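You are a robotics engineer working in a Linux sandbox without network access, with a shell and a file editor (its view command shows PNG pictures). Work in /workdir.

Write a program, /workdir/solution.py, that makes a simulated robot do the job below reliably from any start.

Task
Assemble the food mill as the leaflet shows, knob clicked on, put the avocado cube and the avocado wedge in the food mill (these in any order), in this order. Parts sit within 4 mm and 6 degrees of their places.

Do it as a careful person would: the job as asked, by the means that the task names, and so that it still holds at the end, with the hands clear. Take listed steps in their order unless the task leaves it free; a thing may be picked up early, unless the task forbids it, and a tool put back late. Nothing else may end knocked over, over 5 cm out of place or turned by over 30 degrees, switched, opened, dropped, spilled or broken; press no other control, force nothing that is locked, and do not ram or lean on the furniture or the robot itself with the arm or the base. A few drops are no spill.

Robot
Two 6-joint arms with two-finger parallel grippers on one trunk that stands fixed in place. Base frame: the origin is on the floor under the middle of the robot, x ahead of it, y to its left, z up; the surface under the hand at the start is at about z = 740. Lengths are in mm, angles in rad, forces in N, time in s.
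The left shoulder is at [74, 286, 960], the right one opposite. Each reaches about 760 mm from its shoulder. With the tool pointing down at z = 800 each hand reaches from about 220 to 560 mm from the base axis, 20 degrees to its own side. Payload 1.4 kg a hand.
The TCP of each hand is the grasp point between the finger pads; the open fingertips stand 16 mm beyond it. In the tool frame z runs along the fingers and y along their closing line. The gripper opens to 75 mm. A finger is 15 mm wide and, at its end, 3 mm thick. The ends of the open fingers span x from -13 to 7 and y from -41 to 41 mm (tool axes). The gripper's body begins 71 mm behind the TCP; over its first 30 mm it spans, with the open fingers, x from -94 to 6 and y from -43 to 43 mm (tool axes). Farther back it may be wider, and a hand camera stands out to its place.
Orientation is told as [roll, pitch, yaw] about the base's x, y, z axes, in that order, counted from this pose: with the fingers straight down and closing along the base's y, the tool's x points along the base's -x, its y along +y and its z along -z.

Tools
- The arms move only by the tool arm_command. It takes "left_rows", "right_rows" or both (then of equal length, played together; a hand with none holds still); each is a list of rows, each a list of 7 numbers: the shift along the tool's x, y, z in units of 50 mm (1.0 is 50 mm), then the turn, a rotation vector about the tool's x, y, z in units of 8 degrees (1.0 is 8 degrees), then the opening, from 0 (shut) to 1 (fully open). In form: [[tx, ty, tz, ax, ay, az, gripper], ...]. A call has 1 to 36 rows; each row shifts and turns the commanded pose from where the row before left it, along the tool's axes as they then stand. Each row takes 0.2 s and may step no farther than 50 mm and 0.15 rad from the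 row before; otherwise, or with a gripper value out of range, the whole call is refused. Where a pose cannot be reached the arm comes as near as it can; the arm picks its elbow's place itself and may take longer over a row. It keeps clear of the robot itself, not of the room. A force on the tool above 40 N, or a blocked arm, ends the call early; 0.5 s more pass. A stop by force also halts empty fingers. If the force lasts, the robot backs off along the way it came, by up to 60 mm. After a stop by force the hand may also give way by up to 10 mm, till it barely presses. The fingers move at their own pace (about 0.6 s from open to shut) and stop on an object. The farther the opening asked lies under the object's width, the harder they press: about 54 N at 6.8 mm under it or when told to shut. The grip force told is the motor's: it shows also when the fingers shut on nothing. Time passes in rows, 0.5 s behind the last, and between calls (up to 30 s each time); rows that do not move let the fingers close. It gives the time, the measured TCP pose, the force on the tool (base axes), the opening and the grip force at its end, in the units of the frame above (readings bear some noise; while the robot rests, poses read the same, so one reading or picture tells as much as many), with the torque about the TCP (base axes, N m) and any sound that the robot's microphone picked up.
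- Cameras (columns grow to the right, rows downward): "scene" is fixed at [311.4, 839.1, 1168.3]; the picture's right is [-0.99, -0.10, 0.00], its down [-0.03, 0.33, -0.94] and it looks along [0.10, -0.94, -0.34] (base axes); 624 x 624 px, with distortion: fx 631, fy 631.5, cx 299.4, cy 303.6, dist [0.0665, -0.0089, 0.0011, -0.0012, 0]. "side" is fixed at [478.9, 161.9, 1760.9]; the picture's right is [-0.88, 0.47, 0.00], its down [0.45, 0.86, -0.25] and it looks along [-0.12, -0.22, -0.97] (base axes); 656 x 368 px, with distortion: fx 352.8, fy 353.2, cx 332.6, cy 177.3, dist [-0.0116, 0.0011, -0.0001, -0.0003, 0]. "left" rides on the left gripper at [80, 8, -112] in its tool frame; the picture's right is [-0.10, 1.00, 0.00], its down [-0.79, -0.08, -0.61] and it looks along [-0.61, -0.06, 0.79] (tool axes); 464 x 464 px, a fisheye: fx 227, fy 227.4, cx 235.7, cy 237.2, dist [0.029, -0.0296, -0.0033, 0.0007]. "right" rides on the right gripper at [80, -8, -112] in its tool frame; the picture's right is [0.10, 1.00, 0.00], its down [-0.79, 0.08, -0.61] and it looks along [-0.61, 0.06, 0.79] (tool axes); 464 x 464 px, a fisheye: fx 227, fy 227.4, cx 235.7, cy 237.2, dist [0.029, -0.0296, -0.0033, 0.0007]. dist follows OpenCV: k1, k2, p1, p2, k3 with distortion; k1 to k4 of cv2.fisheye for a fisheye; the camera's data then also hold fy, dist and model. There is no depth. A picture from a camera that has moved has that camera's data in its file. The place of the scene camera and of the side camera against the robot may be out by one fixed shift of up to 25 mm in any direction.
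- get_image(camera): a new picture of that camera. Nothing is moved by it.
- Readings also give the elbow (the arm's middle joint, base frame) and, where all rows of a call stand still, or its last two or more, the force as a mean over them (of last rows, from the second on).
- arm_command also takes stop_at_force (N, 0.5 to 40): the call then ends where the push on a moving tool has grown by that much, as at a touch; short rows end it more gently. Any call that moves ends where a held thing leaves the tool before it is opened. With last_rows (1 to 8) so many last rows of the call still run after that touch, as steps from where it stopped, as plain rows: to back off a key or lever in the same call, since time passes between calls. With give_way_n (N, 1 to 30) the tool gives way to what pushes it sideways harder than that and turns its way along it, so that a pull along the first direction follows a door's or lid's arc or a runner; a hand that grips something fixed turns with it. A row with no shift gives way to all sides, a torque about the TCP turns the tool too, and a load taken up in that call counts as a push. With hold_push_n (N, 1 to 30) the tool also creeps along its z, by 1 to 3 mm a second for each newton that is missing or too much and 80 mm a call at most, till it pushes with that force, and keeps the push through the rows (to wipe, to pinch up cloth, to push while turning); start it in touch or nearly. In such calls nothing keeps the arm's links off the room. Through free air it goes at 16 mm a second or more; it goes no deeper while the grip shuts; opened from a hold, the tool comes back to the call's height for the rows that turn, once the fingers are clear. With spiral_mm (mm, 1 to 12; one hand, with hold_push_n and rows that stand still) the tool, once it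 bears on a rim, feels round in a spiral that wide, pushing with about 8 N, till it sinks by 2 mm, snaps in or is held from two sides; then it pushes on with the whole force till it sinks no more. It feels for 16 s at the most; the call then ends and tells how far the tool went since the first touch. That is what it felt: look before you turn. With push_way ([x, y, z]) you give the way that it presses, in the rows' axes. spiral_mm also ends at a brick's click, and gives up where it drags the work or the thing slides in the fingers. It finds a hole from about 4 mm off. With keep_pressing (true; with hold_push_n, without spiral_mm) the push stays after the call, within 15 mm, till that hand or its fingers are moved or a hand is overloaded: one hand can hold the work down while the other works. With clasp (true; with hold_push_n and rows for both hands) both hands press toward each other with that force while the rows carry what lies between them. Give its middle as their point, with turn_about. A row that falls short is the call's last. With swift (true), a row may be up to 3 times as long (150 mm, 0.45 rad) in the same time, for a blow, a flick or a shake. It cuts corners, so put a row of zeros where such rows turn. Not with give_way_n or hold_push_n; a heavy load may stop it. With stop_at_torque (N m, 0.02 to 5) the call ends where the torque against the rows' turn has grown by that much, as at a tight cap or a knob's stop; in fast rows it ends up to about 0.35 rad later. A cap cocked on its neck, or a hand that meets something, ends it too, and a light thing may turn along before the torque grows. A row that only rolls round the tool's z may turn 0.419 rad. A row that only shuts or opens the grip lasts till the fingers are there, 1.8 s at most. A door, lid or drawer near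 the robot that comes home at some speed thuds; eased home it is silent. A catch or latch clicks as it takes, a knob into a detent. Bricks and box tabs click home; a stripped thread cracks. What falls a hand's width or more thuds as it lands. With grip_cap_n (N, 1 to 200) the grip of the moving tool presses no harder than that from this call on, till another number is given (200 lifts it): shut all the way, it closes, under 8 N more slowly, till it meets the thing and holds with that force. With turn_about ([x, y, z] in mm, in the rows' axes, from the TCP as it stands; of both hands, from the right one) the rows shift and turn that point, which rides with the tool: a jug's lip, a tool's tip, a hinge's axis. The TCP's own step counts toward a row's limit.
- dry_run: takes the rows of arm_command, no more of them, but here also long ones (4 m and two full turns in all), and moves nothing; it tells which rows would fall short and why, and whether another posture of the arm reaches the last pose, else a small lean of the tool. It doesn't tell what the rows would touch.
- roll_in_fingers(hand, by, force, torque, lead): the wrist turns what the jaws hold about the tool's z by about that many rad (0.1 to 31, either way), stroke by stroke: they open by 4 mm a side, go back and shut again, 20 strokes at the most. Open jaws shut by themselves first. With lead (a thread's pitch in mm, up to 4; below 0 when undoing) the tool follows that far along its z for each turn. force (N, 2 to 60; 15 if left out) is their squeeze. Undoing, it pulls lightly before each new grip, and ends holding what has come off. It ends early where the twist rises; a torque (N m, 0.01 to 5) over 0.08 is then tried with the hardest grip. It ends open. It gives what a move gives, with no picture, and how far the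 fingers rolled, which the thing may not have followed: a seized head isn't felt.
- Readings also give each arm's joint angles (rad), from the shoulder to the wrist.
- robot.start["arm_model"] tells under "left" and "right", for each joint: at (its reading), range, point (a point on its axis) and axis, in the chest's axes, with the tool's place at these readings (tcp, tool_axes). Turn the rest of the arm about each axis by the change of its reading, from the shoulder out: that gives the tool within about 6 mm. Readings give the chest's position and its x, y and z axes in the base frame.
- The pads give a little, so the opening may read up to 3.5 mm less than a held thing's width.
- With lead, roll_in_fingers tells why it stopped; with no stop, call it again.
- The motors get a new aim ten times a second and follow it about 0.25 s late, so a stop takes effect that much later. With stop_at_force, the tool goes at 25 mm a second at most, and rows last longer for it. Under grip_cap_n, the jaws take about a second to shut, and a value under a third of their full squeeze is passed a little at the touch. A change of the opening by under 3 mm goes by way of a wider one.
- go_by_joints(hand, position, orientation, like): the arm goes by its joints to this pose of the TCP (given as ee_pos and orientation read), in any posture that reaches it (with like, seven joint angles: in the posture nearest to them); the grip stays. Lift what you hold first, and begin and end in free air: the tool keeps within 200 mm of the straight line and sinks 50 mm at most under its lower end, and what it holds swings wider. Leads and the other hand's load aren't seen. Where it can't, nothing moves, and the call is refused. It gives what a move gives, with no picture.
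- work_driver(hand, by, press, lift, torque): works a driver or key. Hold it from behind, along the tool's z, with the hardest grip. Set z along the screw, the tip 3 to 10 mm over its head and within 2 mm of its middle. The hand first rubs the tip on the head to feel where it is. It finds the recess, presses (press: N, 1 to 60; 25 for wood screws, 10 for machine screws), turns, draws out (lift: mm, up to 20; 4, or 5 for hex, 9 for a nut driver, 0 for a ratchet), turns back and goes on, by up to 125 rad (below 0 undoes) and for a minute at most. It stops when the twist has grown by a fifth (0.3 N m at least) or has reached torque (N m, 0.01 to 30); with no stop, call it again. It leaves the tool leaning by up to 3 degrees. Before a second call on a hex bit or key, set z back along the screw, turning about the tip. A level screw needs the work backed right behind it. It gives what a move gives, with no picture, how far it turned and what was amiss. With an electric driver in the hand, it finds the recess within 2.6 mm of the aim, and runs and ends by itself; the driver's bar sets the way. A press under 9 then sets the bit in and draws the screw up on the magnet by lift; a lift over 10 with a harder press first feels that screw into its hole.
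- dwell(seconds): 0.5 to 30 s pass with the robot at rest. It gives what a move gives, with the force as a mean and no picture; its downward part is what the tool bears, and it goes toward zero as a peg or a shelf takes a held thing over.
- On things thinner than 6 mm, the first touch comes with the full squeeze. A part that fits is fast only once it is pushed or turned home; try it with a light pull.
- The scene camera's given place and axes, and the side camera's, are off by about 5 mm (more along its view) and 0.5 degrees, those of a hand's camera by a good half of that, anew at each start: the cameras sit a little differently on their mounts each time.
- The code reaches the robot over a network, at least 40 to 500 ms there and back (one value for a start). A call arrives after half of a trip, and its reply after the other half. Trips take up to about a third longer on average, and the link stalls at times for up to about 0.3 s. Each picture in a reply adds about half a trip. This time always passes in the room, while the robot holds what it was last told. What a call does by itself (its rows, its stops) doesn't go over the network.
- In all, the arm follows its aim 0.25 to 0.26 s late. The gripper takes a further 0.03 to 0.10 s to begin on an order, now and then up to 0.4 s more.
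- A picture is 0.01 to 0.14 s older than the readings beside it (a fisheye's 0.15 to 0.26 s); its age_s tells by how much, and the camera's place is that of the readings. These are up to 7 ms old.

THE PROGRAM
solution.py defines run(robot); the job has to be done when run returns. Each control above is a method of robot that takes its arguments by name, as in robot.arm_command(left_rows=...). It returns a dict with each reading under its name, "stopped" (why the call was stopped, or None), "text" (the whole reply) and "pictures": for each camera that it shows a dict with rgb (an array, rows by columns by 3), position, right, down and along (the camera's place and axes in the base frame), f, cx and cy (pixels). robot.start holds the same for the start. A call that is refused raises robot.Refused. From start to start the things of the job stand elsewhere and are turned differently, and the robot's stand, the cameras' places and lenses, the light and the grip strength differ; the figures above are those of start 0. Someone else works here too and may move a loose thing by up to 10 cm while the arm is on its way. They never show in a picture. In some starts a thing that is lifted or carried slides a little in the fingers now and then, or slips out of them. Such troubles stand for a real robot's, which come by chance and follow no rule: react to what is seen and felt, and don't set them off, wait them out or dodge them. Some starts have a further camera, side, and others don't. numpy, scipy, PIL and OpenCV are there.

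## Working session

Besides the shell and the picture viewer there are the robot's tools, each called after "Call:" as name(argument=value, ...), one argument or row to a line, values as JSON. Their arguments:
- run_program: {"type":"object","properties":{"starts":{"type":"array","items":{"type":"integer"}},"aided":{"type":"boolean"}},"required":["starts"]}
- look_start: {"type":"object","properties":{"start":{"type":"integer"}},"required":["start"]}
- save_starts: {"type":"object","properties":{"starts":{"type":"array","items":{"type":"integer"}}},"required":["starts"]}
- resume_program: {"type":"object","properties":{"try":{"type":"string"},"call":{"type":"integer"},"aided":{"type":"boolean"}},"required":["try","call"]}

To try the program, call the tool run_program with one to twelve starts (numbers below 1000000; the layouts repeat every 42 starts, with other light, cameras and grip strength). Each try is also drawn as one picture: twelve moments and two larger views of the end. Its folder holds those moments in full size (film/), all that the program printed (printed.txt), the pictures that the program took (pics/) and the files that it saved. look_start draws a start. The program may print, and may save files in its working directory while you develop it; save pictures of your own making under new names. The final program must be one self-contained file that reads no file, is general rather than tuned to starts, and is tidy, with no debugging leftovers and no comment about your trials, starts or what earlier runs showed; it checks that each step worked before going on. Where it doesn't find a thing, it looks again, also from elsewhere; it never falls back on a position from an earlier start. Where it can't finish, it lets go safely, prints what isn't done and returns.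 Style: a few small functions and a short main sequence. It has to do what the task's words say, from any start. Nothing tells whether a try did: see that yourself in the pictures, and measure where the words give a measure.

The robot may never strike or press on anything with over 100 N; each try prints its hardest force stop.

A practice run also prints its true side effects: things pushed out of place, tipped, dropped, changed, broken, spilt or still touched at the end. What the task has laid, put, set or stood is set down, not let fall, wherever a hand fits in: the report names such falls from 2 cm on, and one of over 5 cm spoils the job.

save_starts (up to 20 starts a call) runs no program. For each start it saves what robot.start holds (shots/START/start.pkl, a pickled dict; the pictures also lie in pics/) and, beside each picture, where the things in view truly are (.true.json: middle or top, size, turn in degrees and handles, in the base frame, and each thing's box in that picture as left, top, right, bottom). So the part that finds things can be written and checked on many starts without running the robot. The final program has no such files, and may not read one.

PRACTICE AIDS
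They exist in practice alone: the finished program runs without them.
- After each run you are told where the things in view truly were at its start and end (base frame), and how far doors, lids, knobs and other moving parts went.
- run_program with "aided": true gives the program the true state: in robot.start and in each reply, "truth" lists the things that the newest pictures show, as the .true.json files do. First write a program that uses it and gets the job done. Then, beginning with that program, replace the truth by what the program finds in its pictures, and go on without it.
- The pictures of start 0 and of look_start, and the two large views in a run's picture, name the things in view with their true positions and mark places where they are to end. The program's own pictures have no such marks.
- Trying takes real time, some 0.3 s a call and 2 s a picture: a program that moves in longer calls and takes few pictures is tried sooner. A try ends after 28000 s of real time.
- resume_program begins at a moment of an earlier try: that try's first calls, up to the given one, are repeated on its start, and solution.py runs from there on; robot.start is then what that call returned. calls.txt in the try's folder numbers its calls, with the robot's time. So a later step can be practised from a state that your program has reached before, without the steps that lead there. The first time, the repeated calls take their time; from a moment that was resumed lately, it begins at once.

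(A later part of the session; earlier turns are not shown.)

```bash
cd /workdir && cat src/e_things.py src/f_search.py src/g_room.py
```

```text
# ---------------------------------------------------------------- the things (origin under the middle, z up)

class Thing(Shape):
    """A shape with a name and a pose. Its first piece is the one that stands out most in pictures.
    lies are the groups of tilts that it may be found at. rests are the ways to put it down: the tilt at which it is
    let go, the tilt at which it settles, and its roll. twins are the turns that leave it the same."""

    def __init__(self, name, pieces, lines=(), lies=([0],), rests=((0, 0, 0),), twins=np.eye(4)[None]):
        super().__init__(pieces, [(line, ANY_EDGE) for line in lines])
        self.name, self.lies, self.rests, self.twins, self.frame = name, lies, rests, twins, None
        terms = [(points, colour) for points, colour, _ in pieces if colour is not None]
        terms += [(np.vstack([along(line, 2) for line in lines]), EDGE)] if len(lines) else []
        marks, rng, skin = [], np.random.default_rng(0), cKDTree(self.skin)
        for points, colour in terms:
            halo = points + 8 * unit(points - points.mean(0))
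            halo = halo[np.argsort(-skin.query(halo)[0])[:len(halo) // 2]]
            marks += [np.c_[rng.choice(spots, 48), np.full((48, 2), [colour, sign])] for spots, sign in ((points, 1), (halo, -0.7 * (colour != WOOD)))]
        self.marks = np.stack(marks, 1).reshape(-1, 5)

    @property
    def centre(self):
        return apply(self.frame, self.middle[None])[0]


def blade(radius, angle):
    return np.stack([radius * np.cos(angle), radius * np.sin(angle), 1 + 17.7 * (angle / np.pi - 0.5)], -1)


def chunk(length, taper):
    """A piece of avocado: widest at the top, and thinner toward its ends."""
    x, y, z = block([-10.75, -length / 2, 0], [10.75, length / 2, 23.3], 4).T
    end, flare = taper * (2 * y / length) ** 2, 0.88 + z / 95
    return np.stack([x * (1 - end) * flare, y * (1 if taper else flare), z + end * (10.5 - 1.3 * z)], -1)


POST_TOP, TUBE_TOP, RIM, SEAT = 106.0, 70.5, 68.0, 4.0
ANY_WAY, END_OR_SIDE = range(5, 125, 5), [(0, 0, 0), *grid([70, 90, 110], [90], [0, 180])]
ROUND = spin('z', np.radians(np.arange(0, 360, 10)))
SPRING_FLIP, KNOB_FLIP = pose(np.outer([20, 18], UP)) @ spin('x', np.pi)
HALF_TURN = np.linspace(0.5, 1.5, 64) * np.pi
CRANK_GRIP = lathe(*[(9.7 - 4.4 * s * s, 83.5 + 13.5 * s) for s in np.linspace(-1, 1, 13)]) + [48.6, 0, 0]

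BASIN = Thing('basin', [(lathe((42, 0), (58, 18), (68, 44), (71, 66)), YELLOW, None), (lathe((50, 66), (66, 70)), GREY, None),
                        (lathe((0, 4), (42, 4), step=3), None, None)],
              [ring(72.5, 72), ring(67, 72)])
HOPPER = Thing('hopper', [(block([90, -11.5, 54], [152, 11.5, 68], 3), RED, LESS_RED), (block([74, -8, 60], [90, 8, 64]), None, None),
                          (lathe((40, SEAT), (45.6, SEAT), (46, 18), (71.6, RIM), (76, RIM), (60, 40)), None, None),
                          (lathe((60, 40), (76, 36.5), (64, 36), (64, 27), (53, 27), (48, 18), (48, 0)), None, None)],
               [ring(76, RIM), ring(71.6, RIM), ring(40, SEAT), ring(76, 36.5), ring(48, 0)], [[0], range(5, 35, 5)])
DISC = Thing('disc', [(lathe((0, 2), (44.5, 2)), GREY, None), (lathe((3.5, 8), (3.5, POST_TOP), (0, POST_TOP)), None, ANY_EDGE),
                      (lathe((7, 0), (7, 5)), None, None)], [ring(44.5, 2)], [[0], ANY_WAY], twins=ROUND)
PADDLE = Thing('paddle', [(CRANK_GRIP, RED, LESS_RED), (lathe((8.8, 0), (8.8, TUBE_TOP), (4.4, TUBE_TOP)), GREY, ANY_EDGE),
                          (blade(*grid(np.arange(9, 42.5, 1.5), HALF_TURN).T), GREY, None),
                          (block([9, -6, 66], [54, 6, 70]), GREY, None)],
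               [np.vstack([blade(12, HALF_TURN[:1]), blade(42, HALF_TURN), blade(12, HALF_TURN[-1:])]), ring(4.4, TUBE_TOP)],
               [[0, 3], ANY_WAY], [(55, 55, 28)])
SPRING = Thing('spring', [(lathe((7.2, 0), (7.2, 20)), GREY, ANY_EDGE), (lathe((6, 0), (6, 20)), EDGE, None)], 
               [], [[0], [90]], END_OR_SIDE, np.vstack([ROUND, ROUND @ SPRING_FLIP]))
KNOB = Thing('knob', [(lathe((5, 0), (9.5, 0), (11.4, 1.9), (11.4, 16.1), (9.5, 18), (0, 18)), BLACK, LIGHTER)],
             [], [[0], [90], [30, 45, 60]], END_OR_SIDE, ROUND)
CUBE = Thing('avocado cube', [(chunk(28, 0), GREEN, LESS_GREEN)])
WEDGE = Thing('avocado wedge', [(chunk(47, 0.4), GREEN, LESS_GREEN)])
DISH = Thing('dish', [(along(rounded(116, 60, 14, 5), 2), BLUE, None), (along(rounded(122, 66, 17, 9), 2), None, None),
                      (block([-55, -27, 3], [55, 27, 4]), None, None)], [rounded(126, 70, 19, 9)])
BOARD = Thing('board', [(along(rounded(150, 100, 10, 12), 2), EDGE, None), (block([-74, -49, 11], [74, 49, 12]), WOOD, None),
                        (lathe((3.5, 12), (3.5, 34)) - [28, 0, 0], EDGE, None), (lathe((3.5, 12), (3.5, 22)) + [52, -28, 0], EDGE, None)],
              [rounded(150, 100, 10, 10)])
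THINGS = [BASIN, HOPPER, DISH, BOARD, DISC, PADDLE, WEDGE, CUBE, KNOB, SPRING]
# ---------------------------------------------------------------- finding the things

def blend(views, pictures, places):
    """Mean of what the views show at these places; a picture's last channel is its weight."""
    total = np.float32(0)
    for view, picture in zip(views, pictures):
        nearness = np.minimum(1, (250 / norm(places - view.eye, axis=-1, keepdims=True)) ** 3).astype(np.float32)
        total = total + nearness * sample(picture, view.project(places))
    return total[..., :-1] / (total[..., -1:] + 10)


def weighted(picture, weight):
    return (255 * np.dstack([picture, np.ones(weight.shape)]) * weight[..., None]).astype(np.uint8)


class Volume:
    """For each small cell of the space over the counter, the mean colours that the views show in its direction."""
    CELL = np.array([3.0, 3.0, 4.0])

    def __init__(self, views):
        self.low, self.views = np.r_[WORK_AREA[0], TABLE - 4], views
        pictures = [weighted(colours(view), view.clear) for view in views]
        self.cells = np.stack([blend(views, pictures, counter_grid(3, z)).astype(np.float16) for z in TABLE + np.arange(-4, 156, 4)], 2)
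        self.find_counter()

    def find_counter(self):
        """The cells over the counter, and how far each lies behind the foot of the leaflets that lean at its back."""
        wood = ndimage.binary_opening(self.cells[:, :, 1, WOOD] > 0.6, np.ones((3, 3)))
        labels = ndimage.label(wood)[0]
        wood, rows = wood & (np.bincount(labels.ravel())[labels] > 1000), np.arange(len(wood))[:, None]
        hull = cv2.convexHull(np.argwhere(wood)[:, ::-1].astype(np.int32))
        self.counter = cv2.fillConvexPoly(np.zeros(wood.shape, np.uint8), hull, 1) > 0
        foot = ndimage.median_filter((wood * rows).max(0), 51)
        self.behind = 3 * np.maximum(rows - np.where(self.counter.any(0) & (foot > 110), foot, len(rows)), 0)
        self.counter = ndimage.binary_erosion(self.counter & (self.behind == 0))

    def match(self, thing, places, count=None):
        """How well the colours at these places of a thing's marks agree with it."""
        colour, sign = thing.marks[:count, 3].astype(int), thing.marks[:count, 4]
        i, j, k = (np.clip((places[..., n] - self.low[n]) / self.CELL[n] + 0.5, 0, self.cells.shape[n] - 1).astype(np.int32)
                   for n in range(3))
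        return (self.cells[i, j, k, colour] * (self.counter[i, j] | (sign < 0) | (thing is HOPPER))).astype(np.float32) @ sign / (sign > 0).sum()

    def draw_cells(self, thing, heights, rng):
        """Random places at these heights where a patch of the thing's main colour stands out."""
        layers = self.cells[..., int(thing.marks[0, 3])].astype(np.float32).transpose(2, 0, 1)
        weight = np.maximum(layers - ndimage.uniform_filter(layers, (1, 13, 13)), 0) ** 3 * (self.counter | (thing is HOPPER)) + 1e-9
        sums = np.cumsum(weight, dtype=float)
        ends = np.r_[0, sums.reshape(len(layers), -1)[:, -1]]
        k = np.clip(np.round((heights - self.low[2]) / self.CELL[2]).astype(int), 0, len(layers) - 1)
        _, i, j = np.unravel_index(np.searchsorted(sums, rng.uniform(ends[k], ends[k + 1])), layers.shape)
        return np.c_[np.c_[i, j] * self.CELL[:2] + self.low[:2], heights]


def guesses(thing, volume, floors, tilts, rng, count=100000):
    """Poses at which a thing, resting at one of these heights, agrees with the colours: best first."""
    yaw, roll = rng.uniform(-np.pi, np.pi, (2, 3000))
    turns = (spin('z', yaw) @ spin('y', np.radians(rng.choice(tilts, 3000))) @ spin('z', roll)).astype(np.float32)
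    marks, lowest = apply(turns, thing.marks[:, :3]), (turns[:, 2, :3] @ thing.skin[::len(thing.skin) // 400 + 1].T).min(1)
    which = rng.integers(3000, size=count)
    keys = marks[:, ::len(thing.marks) // 48]
    key = keys.mean(1)[which] if keys[0].std(0).max() < 20 else keys[which, rng.integers(48, size=count)]
    z = rng.choice(floors, count) - lowest[which]
    at = volume.draw_cells(thing, z + key[:, 2], rng) - key
    for number, keep in ((16, 12000), (64, 2000), (None, 2000)):
        best = np.argsort(-volume.match(thing, at[:, None] + marks[which, :number], number))[:keep]
        at, which = at[best], which[best]
    frames = distinct(thing, pose(at) @ turns[which], 30)
    freedom = np.array([1, 1, 0.3, 0, 0, 50 / thing.size]) + (len(tilts) > 1) * np.array([0, 0, 0.5, 1, 1, 0])
    for step in (4, 3, 3, 2, 2, 1.5, 1):
        moves = rng.normal(0, step, (len(frames), 20, 6)) * freedom * (np.arange(20) > 0)[:, None]
        tries = about(apply(frames, thing.middle[None]), nudge(moves)) @ frames[:, None]
        scores = volume.match(thing, apply(tries, thing.marks[:, :3]))
        frames = tries[np.arange(len(frames)), scores.argmax(1)]
    return frames[np.argsort(-scores.max(1))]


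def distinct(thing, frames, count):
    """The first poses that differ from those before them in place or turn."""
    axis = frames[:, :3, 1 if thing in (CUBE, WEDGE) else 2]
    keys = np.hstack([apply(frames, thing.middle[None])[:, 0] / 14, 2 * (axis[:, None] * axis[..., None]).reshape(-1, 9)])
    kept, left = [], np.arange(len(frames))
    while len(left) and len(kept) < count:
        kept.append(left[0])
        left = left[norm(keys[left] - keys[left[0]], axis=1) > 1]
    return frames[kept]


def best_views(views, thing, frame, count):
    points = apply(frame, thing.skin[::len(thing.skin) // 50])
    worth = [np.mean(sample(view.clear, view.project(points))) ** 2 / norm(points.mean(0) - view.eye) for view in views]
    return [views[i] for i in np.argsort(worth)[::-1][:count] if worth[i] > 0]


def level(frame):
    """Whether a thing stands straight on an end or lies flat on its side."""
    return abs(frame[2, 2]) * norm(frame[2, :2]) < 0.017


def refine(thing, frame, views, others):
    """A thing's pose from its edges, starting at frame, and the share of its outline that lies on edges."""
    centre, tilt = apply(frame, thing.middle[None])[0], 0.1 if level(frame) else 10

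    def place(x, i, j):
        return pose(x[..., 6 + 3 * j:9 + 3 * j]) @ about(centre, nudge(x[..., :6])) @ frame

    spread = np.r_[6, 6, 3, tilt, tilt, 15, np.repeat([view.play for view in views], 3)]
    x, hits, counts = fit([thing], views, place, spread, others=[others] * len(views))
    return about(centre, nudge(x[:6])) @ frame, hits.sum() / (counts.sum() + 10)


def find(thing, volume, floors, hints):
    """The pose at which a thing shows best, or None; hints are poses that are tried besides the guesses."""
    others, best, rng = cKDTree(obstacles(thing)), (0, 0, None), np.random.default_rng(0)
    for _ in range(4):
        for tilts in thing.lies:
            frames = guesses(thing, volume, TABLE + np.array(floors), tilts, rng)
            frames = frames[others.query(apply(frames, thing.middle[None])[:, 0])[0] > 6]
            for frame in [*hints, *distinct(thing, frames, 5 if thing.size < 35 else 3)]:
                near = others.data[others.query_ball_point(frame[:3, 3], 100)]
                frame, share = refine(thing, frame, best_views(volume.views, thing, frame, 7 if thing.size < 35 else 5), near)
                score = share ** 2 * volume.match(thing, apply(frame, thing.marks[:, :3])) * (1 + 0.2 * level(frame))
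                best, hints = max(best, (score, share, frame), key=lambda entry: entry[0]), []
        if best[1] > 0.65:
            break
    find.share = best[1]
    return best[2] if best[1] > (0.5 if thing in (CUBE, WEDGE) else 0.35) else None


def hole_contrast(frame, views):
    """How clearly the views show a dark spot in the lower face of a knob at this pose; below 0 if they show none."""
    total, spots = 0, frame @ pose(grid(*[np.arange(-4, 5)] * 2, [0]))
    for view in views:
        middle, around = (np.log(sample(view.rgb, view.project(apply(spots, ring(r, 0, 16)))).mean(-1) + 6) for r in (1.5, 6))
        contrast, way = np.max(np.percentile(around, 15, 1) - middle.mean(1)), view.eye - frame[:3, 3]
        seen = sample(view.clear, view.project(apply(frame, ring(10, 0, 12)))).all()
        total += seen * max(-unit(way) @ frame[:3, 2] - 0.3, 0) * (contrast - 0.15) / (way @ way)
    return total


def orient_knob(views):
    """The knob's outline is alike from both ends: its hole tells which one is the lower."""
    KNOB.frame = max(KNOB.frame, KNOB.frame @ KNOB_FLIP, key=lambda frame: hole_contrast(frame, views))
# ---------------------------------------------------------------- what stands in the way

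def clutter(volume, known):
    """Points on top of whatever else hides the counter, on the leaflets, and over the neighbours' low things."""
    places, pictures = counter_grid(3), []
    for view in volume.views:
        colour, free = colours(view), depth_picture(view, places[volume.counter]) < 1e4
        free &= cv2.erode(depth_picture(view, known), np.ones((11, 11))) == 1e4
        pictures.append(weighted(1 - colour[..., WOOD] * (1 - colour[..., YELLOW]), view.clear * free))
    solid = np.mean([blend(volume.views, pictures, counter_grid(3, z))[..., 0] for z in TABLE + np.arange(0, 80, 10)], 0) > 0.45
    places[ndimage.binary_dilation(ndimage.binary_opening(solid & volume.counter, np.ones((5, 5))), iterations=2), 2] = TABLE + 86
    places[volume.behind > 0, 2] = TABLE + 1.4 * volume.behind[volume.behind > 0]
    places[:, ~ndimage.binary_dilation(volume.counter.any(0), iterations=12), 2] = TABLE + 25
    places = places[places[..., 2] > TABLE]
    return places[cKDTree(known[:, :2]).query(places[:, :2], distance_upper_bound=5)[0] > 5]


class Relief:
    """The height of a cloud of points seen from above, widened by each of some margins."""
    CELL = 1.5

    def __init__(self, points, margins=(2, 4.5, 7.5, 12)):
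        self.low = points[:, :2].min(0) - 30
        cells = ((points[:, :2] - self.low) / self.CELL).astype(int)
        top = np.full(cells.max(0) + 20, TABLE, np.float32)
        np.maximum.at(top, tuple(cells.T), points[:, 2].astype(np.float32))
        discs = [cv2.getStructuringElement(cv2.MORPH_ELLIPSE, (2 * round(margin / self.CELL) + 1,) * 2) for margin in margins]
        self.layers = np.dstack([cv2.dilate(top, disc) for disc in discs])

    def headroom(self, frames, body):
        """How far a body stays above the relief at each of these poses, for each margin."""
        flat, out = frames.reshape(-1, 4, 4).astype(np.float32), [np.zeros((0, self.layers.shape[2]))]
        for first in range(0, len(flat), 200):
            points = apply(flat[first:first + 200], body.astype(np.float32))
            i, j = (np.clip((points[..., n] - self.low[n]) / self.CELL, 0, self.layers.shape[n] - 1).astype(np.int32) for n in (0, 1))
            out.append((points[..., 2:] - self.layers[i, j]).min(1))
        return np.vstack(out).reshape(frames.shape[:-2] + self.layers.shape[2:])

    def crowding(self, frames, body):
        """A cost that grows as the body comes near the relief; inf where it touches."""
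        room = self.headroom(frames, body)
        return np.where(room[..., 0] > 0.8, rising(room, 2.5, 0) @ [3, 3, 1, 0.4][:room.shape[-1]], np.inf)


def skins(things):
    return np.vstack([np.zeros((0, 3))] + [apply(thing.frame, thing.skin) for thing in things if thing.frame is not None])


def obstacles(*but):
    return skins(thing for thing in THINGS + [CLUTTER] if thing not in but)


CLUTTER = Shape([(np.zeros((1, 3)), None, None)])
CLUTTER.frame = np.eye(4)
```

```bash
cd /workdir && cat src/h_arm.py src/i_plan.py
```

```text
# ---------------------------------------------------------------- the arms

EASY = np.array([[-1.2, -0.9, 1.1, -0.9, 1.1, -0.9], [1.8, 1.4, 2.5, 1.1, 2.04, 0.9]])
HARD = np.array([[-2.0, -1.4, 0.5, -1.4, 0.3, -1.95], [2.6, 1.9, 2.9, 1.38, 2.84, 1.95]])
STIFFNESS = np.array([80e3, 80e3, 80e3, 10e3, 10e3, 10e3])  # N mm / rad
CAMERA = np.array([80.0, 0.0, -112.0])
HAND_BALLS = np.array([[x, side * y, z, radius] for side in (1, -1) for x, y, z, radius in [  # as the robot guards itself
    (-2, 32, 3, 12), (-3, 51, -57, 12), (-20, 29, -45, 33), (-77, 44, -65, 18), (85, 8, -119, 11), (-60, 0, -162, 18)]])
ARM_RADII = np.r_[[45] * 6, 65, 65, HAND_BALLS[:, 3] + 12]


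def slide(start, end, shares):
    """Poses on the straight way between two poses."""
    return start @ nudge(np.outer(shares, six(inv(start) @ end)))


def gap(a, b):
    """How far two poses are apart: mm and degrees."""
    way = six(inv(a) @ b)
    return norm(way[..., :3], axis=-1), norm(way[..., 3:], axis=-1)


def trunk_gap(tools):
    """How far a hand stays from the trunk's platform and from the shoulders that stand on it."""
    x, y, z = np.moveaxis(apply(tools, HAND_BALLS[:, :3]), -1, 0)
    platform = np.hypot(np.maximum(x - 164, 0), np.maximum(z - 860, 0))
    return np.min(np.minimum(platform, np.hypot(x - 27, np.abs(y) - 300) - 96) - HAND_BALLS[:, 3], -1)


def arm_balls(side, tools):
    """The middles of the balls that fill the forearm, the wrist and the hand."""
    elbow, end = (frame[:, :3, 3] for frame in links(side, inverse(side, tools))[1:3])
    return np.hstack([np.linspace(elbow, end, 6, axis=1), apply(tools, np.vstack([-HAND, 66 * UP - HAND, HAND_BALLS[:, :3]]))])


def arm_gap(side, tools, others):
    """How far an arm at each of its poses stays from the other arm at any of that one's."""
    apart = norm(arm_balls(side, tools)[:, :, None, None] - arm_balls(-side, others), axis=-1)
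    return (apart - ARM_RADII[:, None, None] - ARM_RADII).min((1, 2, 3))


class Arm:
    """Its true joint angles are the readings q plus offset; aim is the pose that it was last told.
    load is the thing in its fingers, and hold that thing's pose in the tool's frame;
    refused are the poses that the robot would not take it to."""

    def __init__(self, robot, name):
        self.robot, self.name, self.side = robot, name, 1 if name == 'right' else -1
        self.offset = self.usual_offset = np.zeros(6)
        self.opening, self.load, self.hold, self.other, self.heard, self.refused = 75.0, None, None, None, '', []
        self.read(robot.start)
        self.aim = forward(self.side, self.q)
        self.mount = self.stated = inv(self.aim) @ picture_frame(robot.start['pictures'][name])

    def read(self, reply):
        turn = Rotation.from_euler('xyz', reply[self.name + '_orientation']).as_matrix()
        self.q = inverse(self.side, pose(reply[self.name + '_ee_pos'], turn) @ spin('y', np.pi))
        self.width, self.reply = reply[self.name + '_width'], reply
        self.heard += str(reply.get('heard', ''))
        self.correct(self.offset)

    def correct(self, offset):
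        self.offset, self.tool = offset, forward(self.side, self.q + offset)
        if self.load:
            self.load.frame = self.tool @ self.hold

    def strain(self, tools):
        """A cost that grows toward the joints' limits and the robot's own body; inf beyond them."""
        q = inverse(self.side, tools)
        near = (20 - trunk_gap(forward(self.side, q - self.offset))[..., None]) / 18
        over = np.concatenate([((q[..., None, :] - EASY) / (HARD - EASY)).max(-2), near], -1)
        for refused in self.refused:
            over[norm((tools - refused) * [100, 100, 100, 1], axis=(-2, -1)) < 35] = 1
        return np.where((over < 1).all(-1), 2 * np.sum(np.maximum(over, 0) ** 2, -1) + 0.4 * (q[..., 1] - 0.4) ** 2, np.inf)

    def rows(self, aims):
        steps = six(inv(np.array([self.aim, *aims[:-1]])) @ aims) / [50, 50, 50, 8, 8, 8]
        return {self.name + '_rows': [[*step, self.opening / 75] for step in steps.tolist()]}

    def can_follow(self, aims):
        return 'short' not in self.robot.dry_run(**self.rows(aims[::-(len(aims) // 36 + 1)][::-1]))['text']

    def send(self, aims, **how):
        for first in range(0, len(aims), 36):
            self.read(self.robot.arm_command(**self.rows(aims[first:first + 36]), **how))
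            self.aim = aims[first:first + 36][-1]
            if self.reply['stopped'] or 'out of reach' in self.reply['text']:
                self.aim = forward(self.side, self.q)
                raise Trouble(f"the {self.name} arm stopped: {self.reply['stopped'] or 'out of reach'}")

    def shift(self, target):
        """Straight to a pose, allowing for the sag that the arm has now; gives how far above it the hand stays."""
        end = target @ inv(self.tool) @ self.aim
        count = int(max(np.divide(gap(self.aim, end), [8, 4]))) + 1
        self.send(slide(self.aim, end, np.minimum(np.arange(1, count + 3) / count, 1)))
        return self.tool[2, 3] - target[2, 3]

    def push(self, forces):
        """Bear harder on what the hand touches, by each of these forces in turn."""
        tips = forward(self.side, self.q + np.vstack([np.zeros(6), 1e-4 * np.eye(6)]))[:, :3, 3]
        torques = np.asarray(forces) @ (1e4 * (tips[1:] - tips[0])).T
        self.send(forward(self.side, inverse(self.side, self.aim) + torques / STIFFNESS))

    def set_fingers(self, opening, force=200):
        self.opening = opening
        self.send(np.array([self.aim] * 6), grip_cap_n=force)

    def swing(self, path, step):
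        """The aims along a path of true joint angles."""
        path = np.vstack([np.linspace(a, b, 8, endpoint=False) for a, b in zip(path, path[1:])] + [path[-1]])
        tools = forward(self.side, path)
        run = np.r_[0, np.cumsum(np.max(np.divide(gap(tools[:-1], tools[1:]), [[step], [6.5]]), 0))]
        marks = np.linspace(0, run[-1], int(run[-1]) + 2)
        return forward(self.side, np.stack([np.interp(marks, run, column) for column in path.T], -1) - self.offset)

    def route(self, target):
        """The aims that lead straight up, over everything in an arch, and straight down to a pose."""
        self.correct(self.usual_offset)
        body, ceiling = hand_skin(max(self.width, self.opening))[::2], Relief(obstacles(self.load), [26])
        body = np.vstack([body, apply(self.hold, self.load.skin[::len(self.load.skin) // 300 + 1])]) if self.load else body

        def free(tools):
            lowest = (tools[..., 2, :3] @ body.T).min(-1) + tools[..., 2, 3]
            return (ceiling.headroom(tools, body)[..., 0] > 22) & (lowest > TABLE + (45 if self.load else 120)) & (trunk_gap(tools) > 15)

        ends = []
        for end in (self.tool, target):
            column = lifted(end, np.arange(0, 200, 5.0))
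            last = (free(column[:-1]) | np.isnan(inverse(self.side, column[1:])).any(1) | (np.arange(39) == 38)
                    | (np.isinf(self.strain(column[1:])) & np.isfinite(self.strain(column[:-1])))).argmax()
            ends.append(inverse(self.side, column[np.r_[0, :last + 1]]))
        line, raises = np.linspace(ends[0][-1], ends[1][-1], 30), np.outer(np.arange(0, 0.7, 0.025), [0, -1, 0, 0, 0, 0])
        need = free(forward(self.side, line[:, None] + raises)).argmax(1)
        need = np.minimum(np.maximum.accumulate(need), np.maximum.accumulate(need[::-1])[::-1])
        arch = line + raises[1] * ndimage.uniform_filter1d(ndimage.maximum_filter1d(need, 5).astype(float), 5)[:, None]
        legs = [(np.vstack([ends[0], arch[:1]]), 15), (arch, 25 if self.load else 35), (np.vstack([arch[-1:], ends[1][::-1]]), 15)]
        aims = np.vstack([self.swing(*leg)[1:] for leg in legs])
        return np.vstack([slide(self.aim, aims[0], [0.33, 0.67]), aims, aims[[-1, -1]]])

    def travel(self, target):
        self.send(self.route(target))

    def approach(self, target, height):
        """Travel to a height over a pose, unless the robot would not go all the way down to it."""
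        aims = self.route(lifted(target, height))
        if self.can_follow(np.vstack([aims, self.swing(inverse(self.side, lifted(target, [height, height / 2, 0])), 15)])):
            self.send(aims)
            return True
        self.refused.append(target)
        return False

    def park(self):
        self.travel(pointing([290, -400 * self.side, 1000], -0.3 * self.side, 0.25))
        if not self.load:
            self.set_fingers(75)

    def restart(self):
        """Park after anything may have happened, and tell the arm its pose anew."""
        self.read(self.robot.dwell(seconds=1))
        self.load = self.load if self.width > 3 else None
        self.park()
        turn = Rotation.from_matrix((self.aim @ spin('y', np.pi))[:3, :3]).as_euler('xyz')
        self.read(self.robot.go_by_joints(hand=self.name, position=self.aim[:3, 3].tolist(), orientation=turn.tolist(),
                                          like=self.reply[self.name + '_joint angles']))

    def look(self, play=0.0):
        view = View(self.robot.get_image(camera=self.name)['pictures'][self.name], self, play)
        mask_hands(view, (view.tool, self.width))
        self.q = view.q
        self.correct(self.offset)
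        return view
# ---------------------------------------------------------------- choosing grips and poses

def grips(spots, pads, headings=(0,), pitches=np.r_[-40:70:5, 70:150:10]):
    """Tool poses in a thing's frame that bring one of the pads (tool frame) to one of its spots."""
    heading, pitch, i, j = grid(headings, pitches, range(len(spots)), range(len(pads))).T
    return pointing(np.array(spots)[i], np.radians(heading), np.radians(pitch)) @ pose(-np.array(pads)[j])


def end_grips(thing, pads):
    """Tool poses that take a round thing by its two ends."""
    return pose(thing.middle) @ spin('x', np.pi / 2) @ grips([(0, 0, 0)], pads, [0], [50, 70, 90, 110, 130])


def chunk_grips(spots, headings, cost):
    """Groups of grips on a piece of avocado; they cost more the farther they are turned from these headings."""
    return [(cost + skew ** 2 / 300, grips(spots, [PAD], np.unique(np.add.outer(headings, [-skew, skew])), range(-40, 65, 10)))
            for skew in (0, 15, 30)]


class Step:
    """A thing's groups of grips, each with a cost; the opening before, and the widths and force of, a good grip; how far the
    fingers must rise to clear it; what it sits on in the mill and how high; and from what height over its seat on it must be
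    within a tolerance of its way in. doubt is the cost of each grip for each arm; it grows as grips are tried."""

    def __init__(self, thing, groups, opening, widths, force, clear, base=None, seat=0, entry=RIM, tolerance=3):
        self.thing, self.opening, self.widths, self.force, self.clear = thing, opening, widths, force, clear
        self.base, self.seat, self.entry, self.tolerance, self.done = base, seat, entry, tolerance, False
        self.poses = np.vstack([poses for _, poses in groups])
        self.doubt = np.tile(np.concatenate([np.full(len(poses), cost, float) for cost, poses in groups]), (2, 1))


CORNER, TIP, PAD, DEEP = (2, 0, 14), (0, 0, 12), (-1, 0, 9), (-4, 0, 4)
SPARE = 12  # by so much the fingers open to let go
AROUND = range(0, 360, 10)
STEPS = [
    Step(HOPPER, [(0, grips([(102, 0, 61)], [DEEP], [0, 180]))], 37, (17, 26), 200, 22, BASIN, 37.5, 17, 2),
    Step(DISC, [(0, grips([(0, 0, 96)], [DEEP])), (0, grips([(0, 0, 72)], [PAD], pitches=range(50, 150, 10)))],
         21, (4, 10), 200, 25, HOPPER, SEAT + 1, 15, 2),
    Step(PADDLE, [(0, grips([(0, 0, 44), (0, 0, 54)], [DEEP], AROUND)), (4, grips([(48.6, 0, 84)], [TIP], AROUND))],
         32, (14, 22), 200, 55, DISC, 5, POST_TOP - 5, 1.2),
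    Step(SPRING, [(0, grips([(0, 0, 16.5)], [TIP])), (1, grips([(0, 0, 15)], [CORNER])), (2, end_grips(SPRING, [TIP, CORNER]))],
         30, (12.4, 22), 20, 18, DISC, 5 + TUBE_TOP, POST_TOP - 5 - TUBE_TOP, 1.5),
    Step(KNOB, [(0, grips([(0, 0, 12)], [PAD, TIP])), (1, grips([(0, 0, 7)], [PAD, TIP], pitches=range(100, 270, 5))),
                (1, end_grips(KNOB, [PAD, TIP, CORNER]))], 37, (15, 26), 200, 18, DISC, 94, POST_TOP - 94, 1.4),
    Step(WEDGE, chunk_grips([(0, -6, 16), (0, 6, 16)], [90, 270], 0) + chunk_grips([(0, 0, 14)], [0, 180], 1)[:2], 60, (12, 50), 12, 22),
    Step(CUBE, chunk_grips([(0, 0, 16)], [0, 90, 180, 270], 0), 46, (12, 38), 12, 22)]


def hold_costs(arms, step, poses, frames, rise):
    """For each pose of a thing, each arm and each grip: how awkward it is to hold it there and to go straight up by rise."""
    tools, hand = frames[:, None] @ poses, hand_skin(step.opening)
    _, firsts, tilts = np.unique(np.round(frames[:, 2, :3], 3) + 0, axis=0, return_index=True, return_inverse=True)
    own = np.array([Relief(apply(frames[i], step.thing.skin), (2, 4.5)).crowding(tools[i], hand) for i in firsts])
    own = np.minimum(own, 15) if any(arm.load for arm in arms) and len(poses) <= len(step.thing.twins) else own
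    own = own[tilts.ravel()] + 4 * tools[..., 2, 1] ** 2 + 0.5 * tools[..., 2, 2] + 0.5
    cost, alive = np.full(own.shape + (len(arms),), np.inf), np.isfinite(own)
    cost[alive] = np.stack([np.maximum(arm.strain(tools[alive]), arm.strain(lifted(tools[alive], rise))) for arm in arms], -1)
    alive = np.isfinite(cost).any(-1)
    cost[alive] += (own[alive] + Relief(obstacles(step.thing)).crowding(tools[alive], hand))[:, None]
    return cost.swapaxes(1, 2)


def seat(step, yaw):
    """A part's pose in the mill: upright, under its way in."""
    return pose(apply(step.base.frame, (step.seat + step.entry) * UP[None])[0] - step.entry * UP) @ spin('z', yaw)


def seat_goals(arms, step, poses):
    """A part's poses in the mill, and the cost of holding it there for each pose, arm and grip."""
    goals = seat(step, np.radians(np.arange(0, 360, 10)))
    costs = hold_costs(arms, step, poses, goals, step.entry + 40)
    if step.thing is HOPPER:  # its handle must not overhang what is still to be fetched
        waiting = cKDTree(skins(later.thing for later in STEPS[1:])[:, :2])
        costs += 5 * rising(waiting.query(apply(goals, np.array([[135, 0, 0]]))[:, :, :2])[0], 130, 20)[..., None]
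    return goals, costs


def avocado_goals(arms, step, poses):
    """The same for a piece of avocado that is as low in the hopper as it and the hand can go. One grip stands for all."""
    world, grip, rng = Relief(obstacles(step.thing), [1.5, 4.5]), poses[len(poses) // 100], np.random.default_rng(0)
    low, high = np.array([[-np.pi, 20, -np.pi, -0.5, -0.4], [np.pi, 42, np.pi, 1.0, 0.4]])
    goals, costs = np.tile(np.eye(4), (2, 1, 1)), np.full((2, 2, len(poses)), np.inf)
    for side, arm in enumerate(arms):
        hand, draws = hand_skin(SPARE + (arm.width if arm.load else 24)), rng.uniform(low, high, (6000, 5))
        for spread in (0.06, 0.04, 0.02, 0.01, 0):
            around, out, heading, pitch, lean = draws.T
            spots = DISC.frame[:3, 3] + out[:, None] * spin('z', around)[:, :3, 0]
            tools = pointing(spots, heading, pitch) @ spin('x', lean) @ pose(-np.array(PAD))
            cost, height = np.maximum(arm.strain(lifted(tools, 30)), arm.strain(lifted(tools, 140))), np.zeros(len(tools))
            near = tools[cost < 4]
            height[cost < 4] = np.maximum(1 - world.headroom(near @ inv(grip), step.thing.skin[::3])[:, 0], 2 - world.headroom(near, hand)[:, 1])
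            cost = np.where(cost < 4, cost + (height - 30) / 5, np.inf)
            draws = (draws[np.argsort(cost)[:20], None] + rng.normal(0, spread * (high - low), (20, 30, 5))).reshape(-1, 5)
        best = cost.argmin()
        goals[side], costs[side, side] = lifted(tools[best], height[best]) @ inv(grip), cost[best] if height[best] < 62 else np.inf
    return goals, costs


def resting_poses(thing):
    """Poses in which a thing can be let go on the way, at the roomiest spot of each stretch of the counter, and how it settles."""
    spots = grid(np.arange(270, 500, 15), np.arange(-260, 260, 13), [TABLE]).reshape(-1, 5, 8, 3).swapaxes(0, 1).reshape(5, -1, 3)
    room = cKDTree(obstacles(thing)[::3, :2]).query(spots[..., :2])[0]
    spots = spots[range(5), room.argmax(1)][room.max(1) > min(thing.size + 8, room.max() - 1)]
    *tilts, roll = np.radians(thing.rests).T
    turns = (ROUND[::2, None, None] @ spin('y', np.transpose(tilts)) @ spin('z', roll)[:, None]).reshape(-1, 2, 4, 4)
    points = apply(turns, thing.skin[::3])
    under = np.concatenate([points.mean(-2)[..., :2], points[..., 2:].min(-2)], -1)
    return (pose(spots[:, None, None] - under) @ turns).reshape(-1, 2, 4, 4)


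def detour(arms, step, poses, start, goal_costs):
    """Cost, arm, grip and resting poses of the best move after which a thing can be gripped anew."""
    firsts, seconds = np.argsort(start.min(0))[:120], np.isfinite(goal_costs).any((0, 1))
    rests = resting_poses(step.thing)
    costs = start[:, firsts] + hold_costs(arms, step, poses[firsts], rests[:, 0], 60) + gap(rests[:, 0], rests[:, 1])[1][:, None, None] / 10
    best = np.argsort(costs.min((1, 2)))[:300]
    rests, costs = rests[best], costs[best]
    twins = rests[:, 1, None] @ step.thing.twins[::18 if step.thing.rests is END_OR_SIDE else 2]
    onward = hold_costs(arms, step, step.poses[seconds], twins.reshape(-1, 4, 4), 60) + (goal_costs.min(0) + step.doubt)[:, seconds]
    costs += onward.reshape(len(rests), 1, -1).min(-1, keepdims=True, initial=30) + (5 if step.base else 12)
    rest, side, grip = np.unravel_index(costs.argmin(), costs.shape)
    return costs.min(), side, firsts[grip], rests[rest]


def plan(arms, step, poses, start):
    """For these grips and their cost at the start: the best arm and grip, and the thing's pose in the mill or its resting poses."""
    find_goals = seat_goals if step.base else avocado_goals
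    goals, costs = find_goals(arms, step, poses)
    goal, side, grip = np.unravel_index((start + costs).argmin(), costs.shape)
    options = [((start + costs).min(), side, grip, goals[[goal]])]
    if options[0][0] > 7:
        options.append(detour(arms, step, poses, start, costs if poses is step.poses else find_goals(arms, step, step.poses)[1]))
    cost, *choice = min(options, key=lambda option: option[0])
    if np.isinf(cost):
        raise Trouble(f'no grip brings the {step.thing.name} to its place')
    plan.cost = cost
    return choice


def choose_grip(arms, step):
    frames = step.thing.frame @ step.thing.twins
    start = hold_costs(arms, step, step.poses, frames, 60) + step.doubt
    side, grip, _ = plan(arms, step, step.poses, start.min(0))
    step.thing.frame = frames[start[:, side, grip].argmin()]
    return arms[side], step.poses[grip]


def choose_goal(arms, arm, step):
    holds = arm.hold @ step.thing.twins
    start = np.array([[0 if each is arm else np.inf] * len(holds) for each in arms])
    _, twin, goals = plan(arms, step, inv(holds), start)
    arm.hold = holds[twin]
    return goals


def viewpoints(arm, spot, tools):
    """Poses from which an arm sees a spot over the mill from the side, while the other hand is at these poses:
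    the best, and then ones that leave more and more room between the arms."""
    draws = np.random.default_rng(0).uniform([-np.pi, 0.3, 180, -1.7, -0.05, -0.7], [np.pi, 0.9, 320, 1.7, 0.5, 0.7], (30000, 6))
    bearing, slope, distance, roll, up, across = draws.T
    views = (pointing(spot, bearing, np.pi / 2 - slope) @ pose(-np.outer(distance, UP)) @ spin('z', roll)
             @ spin('x', across) @ spin('y', -up) @ pose(-CAMERA))
    crosswise = np.abs(np.sin(bearing - azimuth(spot - apply(tools[0], CAMERA[None])[0])))
    sights = np.vstack([apply(BASIN.frame, ring(78, 95, 12)), spot + ring(15, 0, 6), spot + ring(15, 25, 6)])
    hidden = 1 - sample(arm.sight.clear, arm.sight.project(apply(arm.sight.tool @ inv(views), sights))).mean(1)
    cost = arm.strain(views) + distance / 50 + 6 * (1 - crosswise) + 4 * np.abs(slope - 0.5) + 20 * hidden
    order = np.argsort(cost)[:min(2500, np.isfinite(cost).sum())]
    views, cost, hand = views[order], cost[order], hand_skin(arm.opening)[::5]
    room = arm_gap(arm.side, views, tools)
    cost += 20 * rising(room, 35, -5) + 30 * rising(Relief(obstacles(), [20]).headroom(views, hand)[:, 0], 40, 10)
    needed = 0
    for i in np.argsort(cost)[:np.sum(cost < 22)]:
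        if room[i] > needed:
            needed = room[i] + 3
            yield views[i]


def overhead(arm, spot):
    """The easiest pose from which an arm looks down on a spot."""
    heading, pitch, height = grid(np.radians(np.arange(0, 360, 15)), [-0.3, -0.1, 0.1], [1080, 1110]).T
    tools = pointing(spot * [1, 1, 0] + np.outer(height, UP), heading, pitch) @ pose(-CAMERA)
    return tools[arm.strain(tools).argmin()]
```

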